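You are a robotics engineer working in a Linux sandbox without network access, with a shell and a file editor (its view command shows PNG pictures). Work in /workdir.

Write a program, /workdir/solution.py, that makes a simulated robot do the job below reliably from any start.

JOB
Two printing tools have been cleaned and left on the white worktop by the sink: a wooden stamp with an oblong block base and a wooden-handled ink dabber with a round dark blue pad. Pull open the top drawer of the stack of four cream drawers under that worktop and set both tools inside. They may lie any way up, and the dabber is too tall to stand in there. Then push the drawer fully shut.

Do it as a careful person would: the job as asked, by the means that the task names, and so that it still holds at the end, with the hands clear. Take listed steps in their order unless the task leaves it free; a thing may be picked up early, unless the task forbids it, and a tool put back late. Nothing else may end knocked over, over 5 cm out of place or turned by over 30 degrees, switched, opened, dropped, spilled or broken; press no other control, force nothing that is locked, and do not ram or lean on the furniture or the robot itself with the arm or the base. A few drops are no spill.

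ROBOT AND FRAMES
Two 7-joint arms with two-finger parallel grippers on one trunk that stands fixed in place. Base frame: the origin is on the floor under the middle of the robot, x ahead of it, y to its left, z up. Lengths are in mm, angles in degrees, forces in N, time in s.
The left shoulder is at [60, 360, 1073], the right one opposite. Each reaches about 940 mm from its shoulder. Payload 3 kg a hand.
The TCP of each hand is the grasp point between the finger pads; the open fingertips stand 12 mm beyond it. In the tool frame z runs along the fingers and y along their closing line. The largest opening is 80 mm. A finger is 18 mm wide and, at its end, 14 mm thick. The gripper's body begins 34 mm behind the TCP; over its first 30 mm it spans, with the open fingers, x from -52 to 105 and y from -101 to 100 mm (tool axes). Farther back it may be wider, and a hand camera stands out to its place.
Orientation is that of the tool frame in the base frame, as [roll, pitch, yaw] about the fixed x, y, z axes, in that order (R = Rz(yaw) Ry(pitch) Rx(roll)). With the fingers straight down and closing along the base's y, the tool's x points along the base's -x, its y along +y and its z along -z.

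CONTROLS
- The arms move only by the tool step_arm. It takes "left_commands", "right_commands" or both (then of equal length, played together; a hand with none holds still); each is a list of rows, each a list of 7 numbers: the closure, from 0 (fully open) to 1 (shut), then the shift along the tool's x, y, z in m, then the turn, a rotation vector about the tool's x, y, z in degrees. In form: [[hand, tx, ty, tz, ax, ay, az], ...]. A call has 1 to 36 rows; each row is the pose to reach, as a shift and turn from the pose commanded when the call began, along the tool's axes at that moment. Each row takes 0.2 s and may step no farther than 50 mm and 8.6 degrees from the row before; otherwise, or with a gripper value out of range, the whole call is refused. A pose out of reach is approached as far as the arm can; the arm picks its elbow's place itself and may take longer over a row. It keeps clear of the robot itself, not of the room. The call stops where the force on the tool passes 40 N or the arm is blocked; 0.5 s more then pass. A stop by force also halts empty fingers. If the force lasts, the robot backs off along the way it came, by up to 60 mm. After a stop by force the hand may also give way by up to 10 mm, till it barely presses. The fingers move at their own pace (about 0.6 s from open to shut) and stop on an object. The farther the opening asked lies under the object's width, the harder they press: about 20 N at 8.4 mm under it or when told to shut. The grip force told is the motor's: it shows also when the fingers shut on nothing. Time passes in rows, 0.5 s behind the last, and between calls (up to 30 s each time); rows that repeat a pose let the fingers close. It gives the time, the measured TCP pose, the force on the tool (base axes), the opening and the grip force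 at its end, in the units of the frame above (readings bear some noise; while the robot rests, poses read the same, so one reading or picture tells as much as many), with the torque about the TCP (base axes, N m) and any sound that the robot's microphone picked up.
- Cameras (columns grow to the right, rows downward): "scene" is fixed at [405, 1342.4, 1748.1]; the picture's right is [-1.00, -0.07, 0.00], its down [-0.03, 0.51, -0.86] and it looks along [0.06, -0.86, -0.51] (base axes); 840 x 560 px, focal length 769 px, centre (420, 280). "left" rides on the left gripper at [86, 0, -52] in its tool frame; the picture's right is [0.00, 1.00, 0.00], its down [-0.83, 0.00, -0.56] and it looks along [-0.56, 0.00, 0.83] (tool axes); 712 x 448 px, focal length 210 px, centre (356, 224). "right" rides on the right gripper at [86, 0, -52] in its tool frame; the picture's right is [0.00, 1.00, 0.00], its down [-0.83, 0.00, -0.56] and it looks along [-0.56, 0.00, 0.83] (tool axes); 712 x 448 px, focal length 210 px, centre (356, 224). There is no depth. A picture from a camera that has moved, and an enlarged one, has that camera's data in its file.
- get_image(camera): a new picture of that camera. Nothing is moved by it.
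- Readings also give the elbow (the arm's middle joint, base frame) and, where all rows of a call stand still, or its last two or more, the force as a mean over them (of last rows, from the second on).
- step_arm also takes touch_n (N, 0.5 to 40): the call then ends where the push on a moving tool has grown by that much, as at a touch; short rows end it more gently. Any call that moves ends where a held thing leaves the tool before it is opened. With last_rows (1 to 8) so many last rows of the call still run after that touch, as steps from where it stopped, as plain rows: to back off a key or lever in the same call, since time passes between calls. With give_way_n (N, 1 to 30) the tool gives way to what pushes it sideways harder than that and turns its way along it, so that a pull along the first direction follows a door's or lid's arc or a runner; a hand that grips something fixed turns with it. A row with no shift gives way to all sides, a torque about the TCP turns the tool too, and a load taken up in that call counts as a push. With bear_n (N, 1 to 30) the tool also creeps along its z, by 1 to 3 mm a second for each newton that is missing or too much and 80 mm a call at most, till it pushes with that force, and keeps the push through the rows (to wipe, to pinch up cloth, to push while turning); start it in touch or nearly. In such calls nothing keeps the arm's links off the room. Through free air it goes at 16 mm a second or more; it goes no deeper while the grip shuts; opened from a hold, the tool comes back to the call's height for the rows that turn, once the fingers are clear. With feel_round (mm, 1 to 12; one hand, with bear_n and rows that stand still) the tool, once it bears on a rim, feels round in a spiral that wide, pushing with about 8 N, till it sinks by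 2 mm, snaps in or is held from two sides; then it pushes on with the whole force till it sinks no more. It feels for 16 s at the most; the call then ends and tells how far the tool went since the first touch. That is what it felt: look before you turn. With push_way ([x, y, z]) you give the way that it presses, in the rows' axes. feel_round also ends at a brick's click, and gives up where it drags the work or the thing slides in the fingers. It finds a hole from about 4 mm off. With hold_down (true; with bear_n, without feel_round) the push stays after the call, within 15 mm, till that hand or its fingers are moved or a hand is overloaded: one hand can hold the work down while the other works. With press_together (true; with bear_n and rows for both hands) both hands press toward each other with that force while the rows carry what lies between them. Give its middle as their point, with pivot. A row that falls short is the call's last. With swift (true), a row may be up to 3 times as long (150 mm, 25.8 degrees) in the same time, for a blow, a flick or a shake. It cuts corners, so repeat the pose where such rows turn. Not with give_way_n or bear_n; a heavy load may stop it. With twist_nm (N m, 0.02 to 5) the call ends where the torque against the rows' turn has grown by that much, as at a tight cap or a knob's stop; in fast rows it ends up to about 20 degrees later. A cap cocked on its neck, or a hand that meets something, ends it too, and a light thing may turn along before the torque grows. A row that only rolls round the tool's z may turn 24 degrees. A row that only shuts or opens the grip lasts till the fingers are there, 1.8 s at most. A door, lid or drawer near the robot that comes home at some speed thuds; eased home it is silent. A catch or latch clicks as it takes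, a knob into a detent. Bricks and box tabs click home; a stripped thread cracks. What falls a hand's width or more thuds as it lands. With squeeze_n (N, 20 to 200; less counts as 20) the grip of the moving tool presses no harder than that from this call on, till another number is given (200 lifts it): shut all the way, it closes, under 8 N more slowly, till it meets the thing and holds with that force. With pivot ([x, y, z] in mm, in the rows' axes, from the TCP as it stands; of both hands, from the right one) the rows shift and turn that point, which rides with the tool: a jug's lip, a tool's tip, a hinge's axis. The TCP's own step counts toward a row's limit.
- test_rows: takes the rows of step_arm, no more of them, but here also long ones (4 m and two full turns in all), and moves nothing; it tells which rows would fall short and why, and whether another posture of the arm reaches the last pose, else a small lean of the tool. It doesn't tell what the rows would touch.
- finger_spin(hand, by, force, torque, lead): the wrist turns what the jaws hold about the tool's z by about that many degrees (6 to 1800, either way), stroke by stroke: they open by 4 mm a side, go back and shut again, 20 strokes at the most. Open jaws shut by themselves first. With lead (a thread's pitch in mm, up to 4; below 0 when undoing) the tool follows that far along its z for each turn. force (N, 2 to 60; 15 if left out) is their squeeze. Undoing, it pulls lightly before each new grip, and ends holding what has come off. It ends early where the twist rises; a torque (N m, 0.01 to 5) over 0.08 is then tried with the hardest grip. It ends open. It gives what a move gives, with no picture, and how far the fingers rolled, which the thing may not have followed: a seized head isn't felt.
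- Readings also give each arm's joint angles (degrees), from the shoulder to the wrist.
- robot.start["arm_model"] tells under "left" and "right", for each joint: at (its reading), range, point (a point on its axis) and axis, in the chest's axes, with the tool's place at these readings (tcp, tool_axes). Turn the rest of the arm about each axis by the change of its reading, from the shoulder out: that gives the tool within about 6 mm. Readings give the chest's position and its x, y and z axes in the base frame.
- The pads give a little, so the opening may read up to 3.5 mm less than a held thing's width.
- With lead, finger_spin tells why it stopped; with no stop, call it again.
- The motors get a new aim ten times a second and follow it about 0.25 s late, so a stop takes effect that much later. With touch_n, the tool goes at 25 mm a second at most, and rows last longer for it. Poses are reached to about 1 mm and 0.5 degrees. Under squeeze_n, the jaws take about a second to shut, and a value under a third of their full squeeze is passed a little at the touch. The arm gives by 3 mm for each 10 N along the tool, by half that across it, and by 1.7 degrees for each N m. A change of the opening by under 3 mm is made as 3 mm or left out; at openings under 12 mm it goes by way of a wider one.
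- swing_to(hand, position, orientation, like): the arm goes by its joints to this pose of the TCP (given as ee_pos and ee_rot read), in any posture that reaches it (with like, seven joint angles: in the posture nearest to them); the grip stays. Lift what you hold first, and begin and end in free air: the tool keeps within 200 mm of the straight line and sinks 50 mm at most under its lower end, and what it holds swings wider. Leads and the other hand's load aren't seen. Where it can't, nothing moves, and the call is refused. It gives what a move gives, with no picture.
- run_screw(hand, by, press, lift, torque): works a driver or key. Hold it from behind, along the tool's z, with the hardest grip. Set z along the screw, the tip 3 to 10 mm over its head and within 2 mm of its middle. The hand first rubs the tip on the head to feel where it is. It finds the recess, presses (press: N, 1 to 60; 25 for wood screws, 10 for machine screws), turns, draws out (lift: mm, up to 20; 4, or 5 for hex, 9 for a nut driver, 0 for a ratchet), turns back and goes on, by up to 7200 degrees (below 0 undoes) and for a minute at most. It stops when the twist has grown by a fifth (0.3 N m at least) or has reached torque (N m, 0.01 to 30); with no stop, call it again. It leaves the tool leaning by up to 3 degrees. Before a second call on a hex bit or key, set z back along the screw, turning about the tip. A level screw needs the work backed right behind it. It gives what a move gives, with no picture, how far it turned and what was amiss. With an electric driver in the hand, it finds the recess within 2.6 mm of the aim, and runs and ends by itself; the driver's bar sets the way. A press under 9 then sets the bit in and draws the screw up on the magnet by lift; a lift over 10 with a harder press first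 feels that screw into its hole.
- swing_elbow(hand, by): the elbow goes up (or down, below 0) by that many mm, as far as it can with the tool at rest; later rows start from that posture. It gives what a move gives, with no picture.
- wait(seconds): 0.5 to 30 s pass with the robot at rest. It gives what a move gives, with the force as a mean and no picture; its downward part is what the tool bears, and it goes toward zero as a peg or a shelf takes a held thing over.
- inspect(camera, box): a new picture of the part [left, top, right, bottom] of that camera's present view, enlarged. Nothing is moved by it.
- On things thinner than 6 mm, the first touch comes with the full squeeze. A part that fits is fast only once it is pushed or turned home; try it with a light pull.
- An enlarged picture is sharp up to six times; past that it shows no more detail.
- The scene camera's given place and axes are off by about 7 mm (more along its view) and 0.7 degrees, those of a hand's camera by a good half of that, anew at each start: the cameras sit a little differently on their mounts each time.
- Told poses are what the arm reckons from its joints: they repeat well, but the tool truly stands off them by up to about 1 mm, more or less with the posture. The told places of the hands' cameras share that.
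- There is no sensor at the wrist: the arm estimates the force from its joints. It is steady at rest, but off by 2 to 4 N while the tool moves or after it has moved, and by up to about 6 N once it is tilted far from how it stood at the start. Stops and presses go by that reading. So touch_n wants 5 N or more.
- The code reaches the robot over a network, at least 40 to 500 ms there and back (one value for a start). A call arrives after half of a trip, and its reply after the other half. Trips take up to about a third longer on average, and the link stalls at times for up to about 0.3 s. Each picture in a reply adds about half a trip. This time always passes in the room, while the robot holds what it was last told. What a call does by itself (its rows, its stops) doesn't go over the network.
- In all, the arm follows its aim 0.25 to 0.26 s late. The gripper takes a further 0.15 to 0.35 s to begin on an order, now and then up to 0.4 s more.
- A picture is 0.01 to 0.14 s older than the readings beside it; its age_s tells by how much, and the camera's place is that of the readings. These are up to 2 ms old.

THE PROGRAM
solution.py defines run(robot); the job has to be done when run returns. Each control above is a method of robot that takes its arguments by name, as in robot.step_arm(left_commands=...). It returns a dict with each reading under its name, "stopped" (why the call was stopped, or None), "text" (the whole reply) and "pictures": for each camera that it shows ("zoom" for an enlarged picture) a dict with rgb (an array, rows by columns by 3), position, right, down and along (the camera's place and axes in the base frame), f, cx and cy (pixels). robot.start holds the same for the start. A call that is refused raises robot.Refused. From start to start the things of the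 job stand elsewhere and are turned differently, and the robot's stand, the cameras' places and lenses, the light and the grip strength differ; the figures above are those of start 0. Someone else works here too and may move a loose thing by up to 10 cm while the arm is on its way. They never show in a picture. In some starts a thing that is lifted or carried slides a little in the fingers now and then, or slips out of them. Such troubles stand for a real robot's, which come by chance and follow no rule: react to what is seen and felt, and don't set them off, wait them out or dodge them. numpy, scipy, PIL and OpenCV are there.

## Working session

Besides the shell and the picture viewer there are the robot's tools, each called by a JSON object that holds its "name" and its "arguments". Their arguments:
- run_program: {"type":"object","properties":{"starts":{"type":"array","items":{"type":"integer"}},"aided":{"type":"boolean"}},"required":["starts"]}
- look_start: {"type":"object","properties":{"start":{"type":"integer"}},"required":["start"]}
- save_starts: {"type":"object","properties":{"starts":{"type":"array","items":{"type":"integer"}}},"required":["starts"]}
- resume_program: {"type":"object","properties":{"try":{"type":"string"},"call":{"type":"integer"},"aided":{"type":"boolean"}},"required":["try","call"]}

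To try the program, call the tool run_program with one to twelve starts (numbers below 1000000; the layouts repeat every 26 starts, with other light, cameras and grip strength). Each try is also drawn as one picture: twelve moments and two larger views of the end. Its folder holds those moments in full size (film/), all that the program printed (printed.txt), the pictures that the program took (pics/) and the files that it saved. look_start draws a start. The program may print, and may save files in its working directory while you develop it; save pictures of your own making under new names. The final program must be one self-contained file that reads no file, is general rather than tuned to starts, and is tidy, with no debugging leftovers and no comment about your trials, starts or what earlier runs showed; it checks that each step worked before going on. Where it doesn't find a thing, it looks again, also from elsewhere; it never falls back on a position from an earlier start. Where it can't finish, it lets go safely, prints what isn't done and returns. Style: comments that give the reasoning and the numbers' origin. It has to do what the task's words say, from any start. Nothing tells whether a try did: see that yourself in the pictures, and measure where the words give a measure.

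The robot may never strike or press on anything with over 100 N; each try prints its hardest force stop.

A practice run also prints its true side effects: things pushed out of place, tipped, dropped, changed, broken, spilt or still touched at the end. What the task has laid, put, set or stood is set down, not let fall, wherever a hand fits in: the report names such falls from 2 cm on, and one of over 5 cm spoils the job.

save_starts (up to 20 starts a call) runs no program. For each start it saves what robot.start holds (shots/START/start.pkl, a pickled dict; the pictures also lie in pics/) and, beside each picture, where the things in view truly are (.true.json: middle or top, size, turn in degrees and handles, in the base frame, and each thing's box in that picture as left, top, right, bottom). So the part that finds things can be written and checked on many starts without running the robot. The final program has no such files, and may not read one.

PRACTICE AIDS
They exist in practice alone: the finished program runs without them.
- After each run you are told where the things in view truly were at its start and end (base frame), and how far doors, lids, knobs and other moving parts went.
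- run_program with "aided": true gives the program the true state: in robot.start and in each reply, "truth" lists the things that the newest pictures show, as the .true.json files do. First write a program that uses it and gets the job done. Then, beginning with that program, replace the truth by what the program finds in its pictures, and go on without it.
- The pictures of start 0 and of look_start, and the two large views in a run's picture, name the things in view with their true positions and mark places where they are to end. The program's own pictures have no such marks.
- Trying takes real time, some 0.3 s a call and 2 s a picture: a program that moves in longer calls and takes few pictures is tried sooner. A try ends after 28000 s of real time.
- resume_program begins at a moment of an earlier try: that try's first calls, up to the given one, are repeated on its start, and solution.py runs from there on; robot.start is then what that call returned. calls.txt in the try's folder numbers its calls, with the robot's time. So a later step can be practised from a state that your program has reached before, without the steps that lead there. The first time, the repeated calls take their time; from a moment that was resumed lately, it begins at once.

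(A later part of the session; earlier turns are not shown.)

View /workdir/dev/a.png

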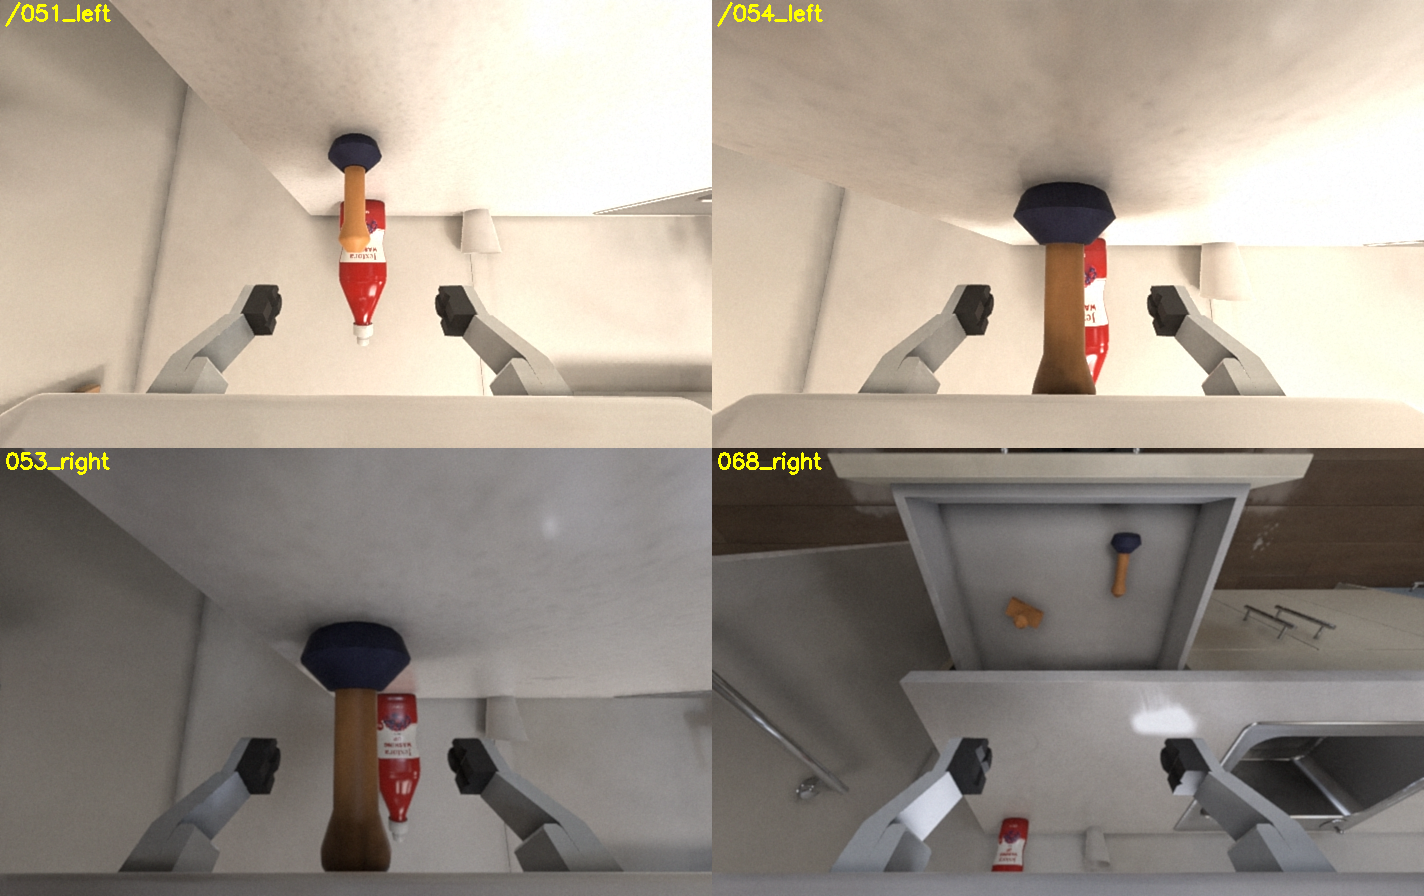

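```bash
cd /workdir && wc -l src/*.py dev/*.py && cat build.sh && cat src/10_base.py src/20_vision.py
```

```text
  115 src/10_base.py
  268 src/20_vision.py
  155 src/30_model.py
   85 src/40_hand.py
  394 src/50_job.py
   20 dev/e1.py
   33 dev/e2.py
   31 dev/geo.py
   75 dev/lib0.py
   14 dev/sheet.py
   30 dev/t1.py
   22 dev/t2.py
   17 dev/t3.py
   50 dev/t4.py
   26 dev/t5.py
   60 dev/tail.py
   21 dev/tm.py
   32 dev/tp1.py
   37 dev/tp2.py
   13 dev/tp3.py
   14 dev/tp4.py
   25 dev/tv.py
   17 dev/tv2.py
   18 dev/tv3.py
   14 dev/tv4.py
 1586 total
#!/bin/sh
cd /workdir; cat src/*.py > solution.py; [ "$1" = final ] || cat dev/tail.py >> solution.py; python -m py_compile solution.py
"""Put the stamp and the ink dabber into the top drawer by the sink, and shut it.

The hand cameras find the cabinet by the outline of its worktop and the tools by their
silhouettes. Every motion is picked from a list of candidates by trying it on a model of the
arms and the room first. One hand works at a time while the other is parked.
Lengths are in mm, angles in degrees, forces in N.
"""
import copy
import itertools
import re
from collections import namedtuple

import cv2
import numpy as np
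from scipy.ndimage import map_coordinates
from scipy.spatial.distance import cdist
from scipy.spatial.transform import Rotation

X, Y, Z = np.eye(3)
SIDES = ("left", "right")

# The furniture, measured in pictures, in the cabinet's frame: its origin is on the floor under
# the middle of the shut top drawer's bar, x runs into the cabinet, y to the left, z up.
TOP_Z, TOP_UNDER_Z = 910, 880           # the worktop's faces
TOP_FRONT, TOP_BACK, TOP_END = -3, 596, -262
BASIN_X, BASIN_Y = (129, 480), (358, 830)
BAR_Z, BAR_THICK = 805, 12              # its posts stand at y = +-80
PANEL_X, PANEL_Y, PANEL_Z = (32, 50), 240, (732, 877)       # the drawer's front
BOX_FRONT, BOX_Y, BOX_WALL = 62, 200, 12                    # the inside of the drawer's box
FLOOR_Z, RIM_Z = 768, 845


class Trouble(Exception):
    """A step did not work out; the text says which and how."""


# --------------------------------------------------------------------------------- geometry

def unit(vector):
    return np.asarray(vector, float) / np.linalg.norm(vector)


def turn(axis, degrees):
    return Rotation.from_rotvec(np.asarray(axis, float) * degrees, degrees=True).as_matrix()


class Pose(namedtuple("Pose", "p R")):
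    """A place and a rotation matrix. Poses chain with @ and map points by a call."""

    def __matmul__(self, other):
        return Pose(self(other.p), self.R @ other.R)

    def __call__(self, points):
        return np.asarray(points, float) @ self.R.T + self.p

    def inverse(self):
        return Pose(-self.R.T @ self.p, self.R.T)

    def shifted(self, by):
        return Pose(self.p + by, self.R)

    def backed(self, by):
        """The hand drawn back along its fingers."""
        return self.shifted(-by * self.R[:, 2])


def flat_pose(x, y, yaw):
    return Pose(np.array([x, y, 0.0]), turn(Z, yaw))


def bearing(vector):
    return np.degrees(np.arctan2(vector[1], vector[0]))


def wrapped(degrees):
    return (degrees + 180) % 360 - 180


def pointing(heading, tilt):
    """Fingers down, then tilted toward the heading; the hand's camera is on the near side."""
    return turn(Z, heading) @ turn(Y, 180 - tilt)


def between(start, way, step, angle):
    """Poses along straight lines through the way, at most a step and an angle apart."""
    poses = []
    for end in way:
        spin = Rotation.from_matrix(start.R.T @ end.R).as_rotvec(degrees=True)
        count = max(1, int(np.ceil(max(np.linalg.norm(end.p - start.p) / step, np.linalg.norm(spin) / angle))))
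        poses += [Pose(start.p + (end.p - start.p) * k / count, start.R @ turn(spin, k / count))
                  for k in range(1, count + 1)]
        start = end
    return poses


def grid(*axes):
    return np.stack(np.meshgrid(*axes, indexing="ij"), -1).reshape(-1, len(axes)).astype(float)


def climb(score, start, steps, halvings):
    """Pattern search for the highest score. Returns the place and its score."""
    best, steps = np.array(start, float), np.array(steps, float)
    top = score(best)
    moves = [m for m in np.vstack([np.diag(steps), -np.diag(steps)]) if m.any()]
    for scale in 0.5 ** np.arange(halvings + 1):
        gained = True
        while gained:
            gained = False
            for move in moves:
                value = score(best + move * scale)
                if value > top:
                    best, top, gained = best + move * scale, value, True
    return best, top


# ----------------------------------------------------------------------------------- seeing

# A hand camera's nominal place, and the tip edge and outer edge of each black pad on the side
# that faces it, with the fingers open (tool frame; means over many pictures).
CAMERA_MOUNT = np.array([86.5, 0.0, -51.7])
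PAD_EDGES = [((9, 39 * s, 9.5), (9, 49.5 * s, 9.5), (0, 0, 1)) for s in (-1, 1)] + \
            [((9, 49.5 * s, 9.5), (9, 49.5 * s, -5.5), (0, s, 0)) for s in (-1, 1)]


def edge_samples(edges, pitch):
    """Points along edges (from, to, normal toward the bright side), and their normals."""
    points, normals = [], []
    for a, b, normal in edges:
        a, b = np.array(a, float), np.array(b, float)
        count = int(np.linalg.norm(b - a) / pitch)
        points += [a + (b - a) * (k + 0.5) / count for k in range(count)]
        normals += [normal] * count
    return np.array(points), np.array(normals, float)


def ramp(value, low, high):
    return np.clip((value - low) / (high - low), 0, 1)


class View:
    """A picture with its camera. Pixels are array indices; `seen` is 0 where the hand hides the room."""

    def __init__(self, picture, position=None):
        self.rgb = np.asarray(picture["rgb"], np.float32)
        axes = np.column_stack([picture["right"], picture["down"], picture["along"]])
        self.camera = Pose(np.array(picture["position"] if position is None else position, float), axes)
        self.f, self.centre = picture["f"], np.array([picture["cx"], picture["cy"]]) - 0.5
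        self.seen = np.ones(self.rgb.shape[:2], np.float32)
        # Logarithms turn light and colour cast into offsets. In blue, white stands out best
        # from the cream fronts and the brown floor.
        self.log = np.log(cv2.GaussianBlur(self.rgb, (0, 0), 0.7) + 10)
        self.blue = np.ascontiguousarray(self.log[..., 2])
        # Worktop and walls are the coolest quarter of any picture; cream is 0.16 warmer.
        warm = self.log[..., 0] - self.blue
        self.white = 1 - ramp(warm - np.percentile(warm, 25), 0.06, 0.13)

    def project(self, points):
        local = (points - self.camera.p) @ self.camera.R
        return self.centre + self.f * local[..., :2] / np.maximum(local[..., 2:], 1e-3)

    def on_level(self, pixels, z):
        """Where the pixels' rays meet a level plane (far away where they don't)."""
        flat = (pixels - self.centre) / self.f
        rays = np.concatenate([flat, np.ones_like(flat[..., :1])], -1) @ self.camera.R.T
        return self.camera.p + rays * (z - self.camera.p[2]) / np.minimum(rays[..., 2:], -1e-3)

    def sample(self, image, points):
        pixels = self.project(points)
        return map_coordinates(image, [pixels[..., 1], pixels[..., 0]], order=1)

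    def contrast(self, points, across):
        """How much brighter it is at points + across than at points - across: -1 to 1, 0 if unseen."""
        ends = np.stack([points + across, points - across])
        bright, dark = self.sample(self.blue, ends)
        return np.tanh(2 * (bright - dark)) * (self.sample(self.seen, ends).min(0) > 0.99)

    def hide_hand(self, tool, gap):
        """Blank out the gripper's body and fingers, each with some mm to spare."""
        parts = [grid((-25, 25), (-105, 105), (-55, -31))]
        for s in (-1, 1):
            pad = grid((-11, 11), s * (gap / 2 + np.array([-3, 17])), (-8, 13))
            root = grid((-13, 13), s * (gap / 2 + np.array([6, 32])), (-34,))
            parts += [pad, np.vstack([root, grid((-11, 11), s * (gap / 2 + np.array([4, 18])), (-6,))])]
        for part in parts:
            cv2.fillConvexPoly(self.seen, cv2.convexHull(self.project(tool(part)).astype(np.int32)), 0)


def find_mount(picture, tool):
    """Where the hand's camera really sits (tool frame), by the open pads in its picture; None if unclear.

    The mount is off by about 3 mm each way, a third of a pad's width. Matching the pads takes
    that error out right where it matters, at the fingertips."""
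    view = View(picture, tool(CAMERA_MOUNT))
    points, normals = edge_samples(PAD_EDGES, 1.5)
    offset = np.zeros(3)
    for step, count, reach in ((1.5, 8, 1.3), (0.5, 4, 0.8), (0.15, 4, 0.6)):
        tries = offset + step * grid(*[np.arange(-count, count + 1)] * 3)
        scores = view.contrast(tool(points - tries[:, None]), reach * normals @ tool.R.T).mean(1)
        offset = tries[scores.argmax()]
    return CAMERA_MOUNT + offset if scores.max() > 0.5 else None


def outline_scores(views, edges, places, yaw, reach):
    """Summed contrast along level edges of the cabinet, for each place (x, y) of its origin."""
    points, normals = edge_samples(edges, 20)
    outer = (points[:, 0] == TOP_FRONT) | (points[:, 1] == TOP_END)
    rotation = turn(Z, yaw)
    points, normals = points @ rotation.T + np.insert(places, 2, 0, axis=-1)[..., None, :], normals @ rotation.T
    total = 0
    for view in views:
        # Seen from outside, the slab's shaded side shows too, so both of its edges count.
        facing = outer & (((points - view.camera.p) * normals).sum(-1) > 0)
        lower = points - facing[..., None] * (TOP_Z - TOP_UNDER_Z) * Z
        step = (view.contrast(points, reach * normals) + view.contrast(lower, reach * normals)) / 2
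        # The cabinet's foot is a long edge as well, but it has no white beside it.
        total = total + (step * view.sample(view.white, points + 2 * reach * normals)).sum(-1)
    return total


FRONT_EDGE = [((TOP_FRONT, TOP_END, TOP_Z), (TOP_FRONT, BASIN_Y[1], TOP_Z), X)]
END_EDGE = [((TOP_FRONT, TOP_END, TOP_Z), (TOP_BACK, TOP_END, TOP_Z), Y)]
BASIN_EDGES = [((BASIN_X[0], BASIN_Y[0] + 40, TOP_Z), (BASIN_X[0], BASIN_Y[1] - 40, TOP_Z), -X)] + \
              [((BASIN_X[0] + 40, y, TOP_Z), (BASIN_X[1] - 40, y, TOP_Z), n) for y, n in zip(BASIN_Y, (-Y, Y))]
OUTLINE = FRONT_EDGE + END_EDGE + BASIN_EDGES


def find_cabinet(views):
    """The cabinet's frame from the worktop's front edge, its end and the basin; None if unclear."""
    # Long edges ahead of the robot are candidates for the front; the rest of the outline
    # settles which one it is and where along it the drawers are.
    endless = [((TOP_FRONT, -900, TOP_Z), (TOP_FRONT, 900, TOP_Z), X)]
    distances, yaws = np.arange(200, 900, 6.0), np.arange(-90, 90, 1.0)
    lines = np.array([outline_scores(views, endless, np.outer(distances, turn(Z, yaw)[:2, 0]), yaw, 6) for yaw in yaws])
    found = []
    for _ in range(6):
        i, j = np.unravel_index(lines.argmax(), lines.shape)
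        lines[max(i - 4, 0):i + 5, max(j - 3, 0):j + 4] = -np.inf
        places = flat_pose(0, 0, yaws[i])(grid([distances[j]], np.arange(-800, 800, 5), [0]))[:, :2]
        best = [*places[outline_scores(views, OUTLINE, places, yaws[i], 8).argmax()], yaws[i]]
        for reach in (6, 3):
            best, score = climb(lambda c: outline_scores(views, OUTLINE, c[:2], c[2], reach), best, (3, 3, 0.4), 3)
        found.append((score, tuple(best)))
    best = np.array(max(found)[1])
    front, rest = (outline_scores(views, e, best[:2], best[2], 6) for e in (FRONT_EDGE, END_EDGE + BASIN_EDGES))
    # A clear edge scores nearly 1 for each 20 mm, so this asks for some 30 cm of each kind.
    return flat_pose(*best) if min(front, rest) > 15 else None


def lathe(*profile):
    """Points round a turned part, from its (height, radius) pairs."""
    angles = np.radians(np.arange(0, 360, 22.5))
    return np.array([(r * np.cos(a), r * np.sin(a), z) for z, r in profile for a in angles])


WOOD, BLUE = 1, 2

# The tools, measured in close-ups, standing on z = 0. parts: convex pieces with their colours.
# rests: the turns from upright in which one can lie still. balls: (x, y, z, radius) that fill it.
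# holds: heights on the handle and tilts of the hand for taking it as it stands, the best first.
# More tilt reaches farther but brings the camera down to the surface, so it needs a higher hold.
# The dabber is taken at a slant so that a turn of the wrist lays it down.
Shape = namedtuple("Shape", "name parts rests balls holds")
DABBER = Shape("ink dabber",
               [(lathe((0, 21), (10, 24), (22, 12)), BLUE), (lathe((22, 9), (70, 9)), WOOD),
                (lathe((70, 9), (84, 13.5), (95, 6)), WOOD)],
               [np.eye(3), turn(Y, 98)],
               np.array([(x, y, 10, 10) for x, y in ((14, 0), (-14, 0), (0, 14), (0, -14))]
                        + [(0, 0, z, 10) for z in (30, 45, 60)] + [(0, 0, 82, 13.5)], float),
               [(58, 45), (80, 48), (80, 60), (80, 30)])
STAMP = Shape("stamp",
              [(grid((-32, 32), (-16, 16), (0, 20)), WOOD), (lathe((20, 8), (44, 7)), WOOD),
               (lathe((44, 7), (59, 12.5), (70, 6)), WOOD)],
              [np.eye(3), turn(X, 93), turn(Y, 90), turn(Y, 116.6)],
              np.array([(x, y, 10, 10) for x in (-24, 0, 24) for y in (-8, 8)]
                       + [(0, 0, 35, 9), (0, 0, 58, 12.5)], float),
              [(54, 15), (54, 30), (54, 0), (57, 45), (61, 53)])


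def corners(shape):
    return np.vstack([points for points, _ in shape.parts])


def resting(shape, rotation, x, y, level):
    """The pose of a tool so turned, on a level, with the middle of its axis over (x, y)."""
    points = corners(shape)
    middle = rotation[:, 2] * points[:, 2].max() / 2
    return Pose(np.array([x - middle[0], y - middle[1], level - (points @ rotation[2]).min()]), rotation)


def colour_maps(view, white_points):
    """How wooden and how dark blue each pixel is (0 to 1), against the white at those points."""
    seen = white_points[view.sample(view.seen, white_points) > 0.99]
    white = [np.median(view.sample(view.log[..., c], seen) if len(seen) > 20 else view.log[..., c]) for c in range(3)]
    red, green, blue = np.moveaxis(view.log - np.float32(white), -1, 0)
    warm = red - blue
    # In these logarithms the wood has red 0.9 over blue, with green about half way between;
    # the red bottle's green is as low as its blue. The pad is dark with blue 0.4 over red.
    wood = ramp(warm, 0.3, 0.6) * ramp((green - blue) / np.maximum(warm, 0.1), 0.15, 0.3)
    return wood * view.seen, ramp(-warm, 0.05, 0.2) * ramp(-green, 0.5, 0.9) * view.seen


class Patch:
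    """The colour maps of a view round one place, at about a pixel per mm, to lay silhouettes on."""
    SIZE = 260

    def __init__(self, view, maps, place):
        self.view, self.middle = view, view.project(place)
        self.zoom = np.linalg.norm(place - view.camera.p) / view.f * (unit(place - view.camera.p) @ view.camera.R[:, 2]) ** 1.5
        warp = np.column_stack([np.eye(2) * self.zoom, self.SIZE / 2 - self.middle * self.zoom])
        self.seen, self.wood, self.blue = (cv2.warpAffine(m, warp, (self.SIZE, self.SIZE)) for m in (view.seen, *maps))
        self.gain = {WOOD: 2 * self.wood - self.seen, BLUE: 2 * self.blue - self.seen}

    def draw(self, shape, pose):
        labels = np.zeros((self.SIZE, self.SIZE), np.uint8)
        parts = [(pose(points), colour) for points, colour in shape.parts]
        for points, colour in sorted(parts, key=lambda part: -np.linalg.norm(part[0].mean(0) - self.view.camera.p)):
            pixels = np.clip((self.view.project(points) - self.middle) * self.zoom + self.SIZE / 2, -1e4, 1e4)
            cv2.fillConvexPoly(labels, cv2.convexHull((pixels * 16).astype(np.int32)), colour, shift=4)
        return labels

    def score(self, shape, pose):
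        labels = self.draw(shape, pose)
        return sum(float(gain[labels == colour].sum()) for colour, gain in self.gain.items())

    def overlap(self, shape, pose):
        """Pixels that agree, and pixels that either the silhouette or the colours close round it claim."""
        labels = self.draw(shape, pose)
        rim = (cv2.dilate(labels, np.ones((17, 17))) > 0) & (labels == 0)
        agree = self.wood[labels == WOOD].sum() + self.blue[labels == BLUE].sum()
        return np.array([agree, self.seen[labels > 0].sum() + (self.wood + self.blue)[rim].sum()])


# A level on which a tool may be: its height, and its x and y ranges in the cabinet's frame.
Surface = namedtuple("Surface", "z x y")
WORKTOP = Surface(TOP_Z, (TOP_FRONT, TOP_BACK), (TOP_END, BASIN_Y[0]))
Sighting = namedtuple("Sighting", "shape pose upright level match")


def covers(surface, points, spare=0):
    return ((points[..., 0] > surface.x[0] - spare) & (points[..., 0] < surface.x[1] + spare)
            & (points[..., 1] > surface.y[0] - spare) & (points[..., 1] < surface.y[1] + spare))


def find_tool(shape, views, cabinet, surface, before=None):
    """The best fit of a tool's silhouette, in any way that it can rest, to the colours seen on a surface."""
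    whites = cabinet(grid(np.linspace(*surface.x, 16), np.linspace(*surface.y, 16), [surface.z]))
    maps = [colour_maps(view, whites) for view in views]
    blobs = [[before.pose(corners(shape)[:, 2].max() / 2 * Z)]] if before else []
    for view, (wood, blue) in zip(views, maps):
        mask = cv2.morphologyEx((wood + blue > 0.5).astype(np.uint8), cv2.MORPH_CLOSE, np.ones((5, 5)))
        count, labels, stats, middles = cv2.connectedComponentsWithStats(mask)
        for k in range(1, count):
            # The blob's middle may be on a tool's foot, half way up or on its knob.
            places = [view.on_level(middles[k], surface.z + height) for height in (30, 10, 55)]
            area = stats[k, cv2.CC_STAT_AREA] * ((places[0] - view.camera.p) @ view.camera.R[:, 2] / view.f) ** 2
            # A tool shows 1000 to 3000 square mm; parts of it may be hidden, or both may overlap.
            if (300 < area < 20000 and covers(surface, cabinet.inverse()(places[0]), 60)
                    and wood[labels == k].mean() > 0.2 and all(np.linalg.norm(places[0] - b[0]) > 25 for b in blobs)):
                blobs.append(places)
    best = None
    for places in blobs:
        patches = [Patch(view, m, places[0]) for view, m in zip(views, maps) if (places[0] - view.camera.p) @ view.camera.R[:, 2] > 50]
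        for rest in shape.rests:
            upright = rest[2, 2] > 0.99

            def posed(c):
                return resting(shape, turn(Z, c[2]) @ rest, c[0], c[1], surface.z)

            def score(c):
                return sum(patch.score(shape, posed(c)) for patch in patches)

            yaws = range(0, 360, 30) if not upright else range(0, 180, 45) if shape is STAMP else [0]
            spin = 15 * (len(yaws) > 1)
            rough = [climb(score, (*place[:2], yaw), (16, 16, 0), 1) for yaw in yaws for place in places[:3 if upright else 1]]
            fits = [climb(score, c, (6, 6, spin), 4) for c, _ in sorted(rough, key=lambda r: -r[1])[:2]]
            pose = posed(max(fits, key=lambda fit: fit[1])[0])
            agree, claimed = sum(patch.overlap(shape, pose) for patch in patches)
            # The added area keeps a tool that is mostly hidden from matching on a few pixels.
            match = agree / (claimed + 100)
            if covers(surface, cabinet.inverse()(pose(30 * Z)), 10) and (best is None or match > best.match):
                best = Sighting(shape, pose, upright, surface.z, match)
    return best if best and best.match > 0.5 else None
```

```bash
cd /workdir && cat src/30_model.py src/40_hand.py
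```

```text
# ------------------------------------------------------------------- the arms and the room

def stuffed(x, y, z, radius):
    """Balls (x, y, z, radius) that fill a box given by its ranges."""
    axes = [np.linspace(min(r) + radius, max(r) - radius, int(np.ceil(np.ptp(r) / radius / 2))) for r in (x, y, z)]
    return np.insert(grid(*axes), 3, radius, axis=1)


def moved(pose, balls):
    return np.column_stack([pose(balls[:, :3]), balls[:, 3]])


# The hand in its tool frame, measured with the other hand's camera: body, plug, camera,
# camera stalk, flange and the last link. The left finger is given as when shut.
HAND = np.vstack([stuffed((-21, 21), (-102, 102), (-64, -34), 9), stuffed((-31, 31), (-102, 102), (-108, -64), 14),
                  stuffed((-56, -30), (-17, 17), (-86, -47), 9),
                  [(x, y, z, 7) for x, z in ((85, -60), (95, -55), (104, -67), (92, -75)) for y in (-10, 10)],
                  np.linspace((40, 0, -93, 10), (80, 0, -76, 10), 3),
                  np.insert(lathe((-120, 35))[::2], 3, 13, axis=1), np.linspace((0, 0, -160, 50), (0, 0, -255, 52), 4)])
FINGER = np.vstack([stuffed((-9, 9), (0, 14), (-8, 12), 5), stuffed((-12, 12), (5, 29), (-34, -8), 8)])


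class Arm:
    """One arm's kinematics, from the model that the robot tells."""

    def __init__(self, start, side):
        model = start["arm_model"][side]
        chest = Pose(np.array(start["chest position"]), np.array(start["chest axes"]).T)
        self.at, (self.low, self.high) = np.array(model["at"]), np.array(model["range"]).T
        self.points = chest(model["point"])
        self.axes = np.array([chest.R @ unit(axis) for axis in model["axis"]])
        self.crosses = np.array([np.cross(np.eye(3), axis) for axis in self.axes])
        self.tool = chest @ Pose(np.array(model["tcp"]), Rotation.from_matrix(np.array(model["tool_axes"]).T).as_matrix())

    def chain(self, joints):
        """The tool's pose, and a point on each joint's axis with that axis."""
        angles = np.radians(joints - self.at)[:, None, None]
        turns = np.eye(3) + np.sin(angles) * self.crosses + (1 - np.cos(angles)) * self.crosses @ self.crosses
        shift, rotation, points, axes = np.zeros(3), np.eye(3), [], []
        for point, axis, own in zip(self.points, self.axes, turns):
            points.append(rotation @ point + shift)
            axes.append(rotation @ axis)
            rotation = rotation @ own
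            shift = points[-1] - rotation @ point
        return Pose(shift, rotation) @ self.tool, np.array(points), np.array(axes)

    def solve(self, pose, joints):
        """Joint angles for a pose, by damped least squares from the given ones; None if out of reach."""
        for _ in range(30):
            tool, points, axes = self.chain(joints)
            # 300 mm weigh as much as a radian.
            error = np.r_[(pose.p - tool.p) / 300, Rotation.from_matrix(pose.R @ tool.R.T).as_rotvec()]
            if np.abs(error).max() < 0.004:
                return joints
            jacobian = np.vstack([np.cross(axes, tool.p - points).T / 300, axes.T])
            step = np.degrees(jacobian.T @ np.linalg.solve(jacobian @ jacobian.T + 0.003 * np.eye(6), error))
            joints = np.clip(joints + step * min(1, 20 / np.abs(step).max()), self.low + 3, self.high - 3)
        return None

    def slack(self, joints):
        """Degrees to the nearest joint's end; the elbow's counts from where the arm is straight."""
        return min(*(joints - self.low), *(self.high - joints), joints[3] - 24)

    def balls(self, joints, gap):
        """Balls that fill the arm and the hand, from the upper arm on."""
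        tool, points, axes = self.chain(joints)
        shoulder, upper, elbow, wrist = points[1:5]
        links = [(shoulder + (upper - shoulder) * k, 75) for k in (0.6, 1)]
        # The forearm runs along the fifth axis, which passes the elbow at 82 mm.
        forearm = axes[4] * ((elbow - wrist) @ axes[4])
        links += [(wrist + forearm * k, radius) for k, radius in ((0.25, 85), (0.45, 80), (0.65, 70), (0.85, 70))]
        links += [(elbow + 45 * s * axes[3], 70) for s in (-1, 1)] + [(wrist + 50 * s * axes[5], 60) for s in (-1, 0, 1)]
        finger = FINGER + (0, gap / 2, 0, 0)
        return np.vstack([[(*p, r) for p, r in links], moved(tool, np.vstack([HAND, finger, finger * (1, -1, 1, 1)]))])


def box_clearance(balls, boxes):
    """The least distance from the balls to boxes that are given by their x, y and z ranges."""
    outside = np.maximum(np.maximum(boxes[:, :, 0] - balls[:, None, :3], balls[:, None, :3] - boxes[:, :, 1]), 0)
    return (np.sqrt((outside ** 2).sum(-1)).min(1) - balls[:, 3]).min()


# The robot's own platform, arm bases and mast (base frame).
TRUNK = np.array([((-180, 170), (-495, 495), (0, 740)), ((-60, 150), (275, 445), (740, 1040)),
                  ((-60, 150), (-445, -275), (740, 1040)), ((-200, -120), (-40, 40), (740, 2000))], float)
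# Cabinet frame: the worktop, the cabinet, its lower bars, its doors' bars, the back wall, the
# side wall with its board, the rail on it, the strip along the back where bottle and tap stand.
FURNITURE = np.array([((TOP_FRONT, TOP_BACK), (TOP_END, 2000), (TOP_UNDER_Z, TOP_Z)),
                      ((PANEL_X[1], TOP_BACK), (TOP_END, 2000), (0, TOP_UNDER_Z)),
                      ((-6, PANEL_X[1]), (TOP_END, 2000), (0, PANEL_Z[0] - 60)),
                      ((-6, PANEL_X[1]), (PANEL_Y + 30, 2000), (0, TOP_UNDER_Z)),
                      ((TOP_BACK, 2000), (-2000, 2000), (0, 3000)), ((-150, 2000), (-2000, -545), (0, 3000)),
                      ((-120, 320), (-560, -480), (900, 1000)), ((468, TOP_BACK), (TOP_END, 2000), (TOP_Z, 1150))], float)


def drawer_boxes(opening):
    """The drawer's front and the box's floor, front wall and side walls, pulled out that far."""
    outer, length = BOX_Y + BOX_WALL, (PANEL_X[1], 560)
    boxes = np.array([(PANEL_X, (-PANEL_Y, PANEL_Y), PANEL_Z), (length, (-outer, outer), (PANEL_Z[0], FLOOR_Z)),
                      ((PANEL_X[1], BOX_FRONT), (-outer, outer), (FLOOR_Z, RIM_Z)),
                      (length, (-outer, -BOX_Y), (FLOOR_Z, RIM_Z)), (length, (BOX_Y, outer), (FLOOR_Z, RIM_Z))], float)
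    boxes[:, 0] -= opening
    return boxes


class Room:
    """What a moving arm has to keep off: the trunk, the furniture, and balls for all else."""

    def __init__(self, cabinet, opening, things):
        self.inward, self.things = cabinet.inverse(), things
        self.boxes = np.vstack([FURNITURE, drawer_boxes(opening)])

    def clearance(self, balls):
        loose = cdist(balls[:, :3], self.things[:, :3]) - balls[:, 3:] - self.things[:, 3]
        return min(box_clearance(balls, TRUNK), box_clearance(moved(self.inward, balls), self.boxes), loose.min())


class Trial:
    """A motion tried on the model, with its least clearance and its least slack in a joint."""

    def __init__(self, arm, joints):
        # More than 15 mm or 20 degrees to spare makes a motion no better.
        self.arm, self.joints, self.clearance, self.slack = arm, joints, 15, 20

    def __bool__(self):
        return bool(self.clearance > 0 and self.slack > 4)

    @property
    def merit(self):
        return self.clearance + self.slack / 2

    def visit(self, joints, room, gap):
        if joints is None:
            self.slack = 0
        else:
            self.joints, self.slack = joints, min(self.slack, self.arm.slack(joints))
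            self.clearance = min(self.clearance, room.clearance(self.arm.balls(joints, gap)))

    def line(self, way, room, gap, load=None):
        """Straight lines through the poses. The load is balls in the tool frame."""
        for pose in between(self.arm.chain(self.joints)[0], way, 25, 10):
            if self:
                self.visit(self.arm.solve(pose, self.joints), room, gap)
            if self and load is not None:
                self.clearance = min(self.clearance, room.clearance(moved(pose, load)))
        return self

    def swing(self, joints, room, gap):
        """All joints at once, as swing_to moves them."""
        for step in np.linspace(self.joints, joints, 16)[1:]:
            if self:
                self.visit(step, room, gap)
        return self


# ---------------------------------------------------------------------------------- the hands

OPEN = 80


class Hand:
    """One arm of the real robot. Rows count from the commanded pose, so that is kept as `aim`."""

    def __init__(self, robot, side):
        self.robot, self.side, self.arm = robot, side, Arm(robot.start, side)
        self.sign = 1 if side == "left" else -1
        self.read(robot.start)
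        self.aim, self.closure, self.mount, self.home = self.pose, 0.0, None, self.joints

    def read(self, reply):
        rotation = Rotation.from_euler("xyz", reply[f"{self.side}_ee_rot"], degrees=True).as_matrix()
        self.pose = Pose(np.array(reply[f"{self.side}_ee_pos"], float), rotation)
        self.joints, self.gap = np.array(reply[f"{self.side}_joint angles"], float), reply[f"{self.side}_finger_gap"]

    def trial(self):
        return Trial(self.arm, self.joints)

    def rows(self, poses):
        steps = [self.aim.inverse() @ pose for pose in poses]
        rows = [np.r_[self.closure, s.p / 1000, Rotation.from_matrix(s.R).as_rotvec(degrees=True)].tolist() for s in steps]
        return {f"{self.side}_commands": rows}

    def reaches(self, way):
        """Whether the robot itself finds the way within reach and clear of its body."""
        reply = self.robot.test_rows(**self.rows(between(self.aim, way, 45, 8)[:36]))
        return not re.search(r"fall short: row", reply["text"])

    def play(self, poses, **options):
        """Run rows. True if they ended at the touch asked for; any other early end is trouble."""
        for k in range(0, len(poses), 36):
            reply = self.robot.step_arm(**self.rows(poses[k:k + 36]), **options)
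            self.read(reply)
            self.aim = poses[k:k + 36][-1]
            if reply["stopped"] or ("out of reach" in reply["text"] and np.linalg.norm(self.pose.p - self.aim.p) > 4):
                self.aim = self.pose
                if "as much as was asked" in (reply["stopped"] or ""):
                    return True
                raise Trouble(f"the {self.side} hand stopped early: {reply['stopped'] or 'out of reach'}")
        return False

    def move(self, way, step=35):
        """Straight lines; a row's rest at each corner keeps the arm from cutting it."""
        poses = []
        for start, end in zip([self.aim, *way], way):
            poses += between(start, [end], step, 7) + [end]
        self.play(poses)

    def feel(self, way, force):
        """Go slowly till the push has grown by that force. True if it has."""
        return self.play(between(self.aim, way, 4, 2), touch_n=force)

    def set_gap(self, gap):
        """Open the fingers that far; at 0 they hold with 40 N, which wood and steel bear well."""
        self.closure = 1 - gap / OPEN
        self.play([self.aim] * 3, squeeze_n=40)

    @property
    def holds(self):
        """Bar and handles are 12 to 27 mm thick, and the pads give by up to 3.5 mm."""
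        return self.closure == 1 and 7 < self.gap < 35

    def swing(self, joints):
        pose = self.arm.chain(joints)[0]
        orientation = Rotation.from_matrix(pose.R).as_euler("xyz", degrees=True)
        reply = self.robot.swing_to(hand=self.side, position=pose.p.tolist(), orientation=orientation.tolist(), like=joints.tolist())
        self.read(reply)
        self.aim = self.pose
        if reply["stopped"] or np.linalg.norm(self.pose.p - pose.p) > 20:
            raise Trouble(f"the {self.side} arm did not finish its swing: {reply['stopped']}")

    def look(self, picture=None):
        if picture is None:
            picture = self.robot.get_image(camera=self.side)["pictures"][self.side]
        if self.mount is None and self.gap > OPEN - 2:
            self.mount = find_mount(picture, self.pose)
        view = View(picture, self.pose(CAMERA_MOUNT if self.mount is None else self.mount))
        view.hide_hand(self.pose, self.gap)
        return view
```

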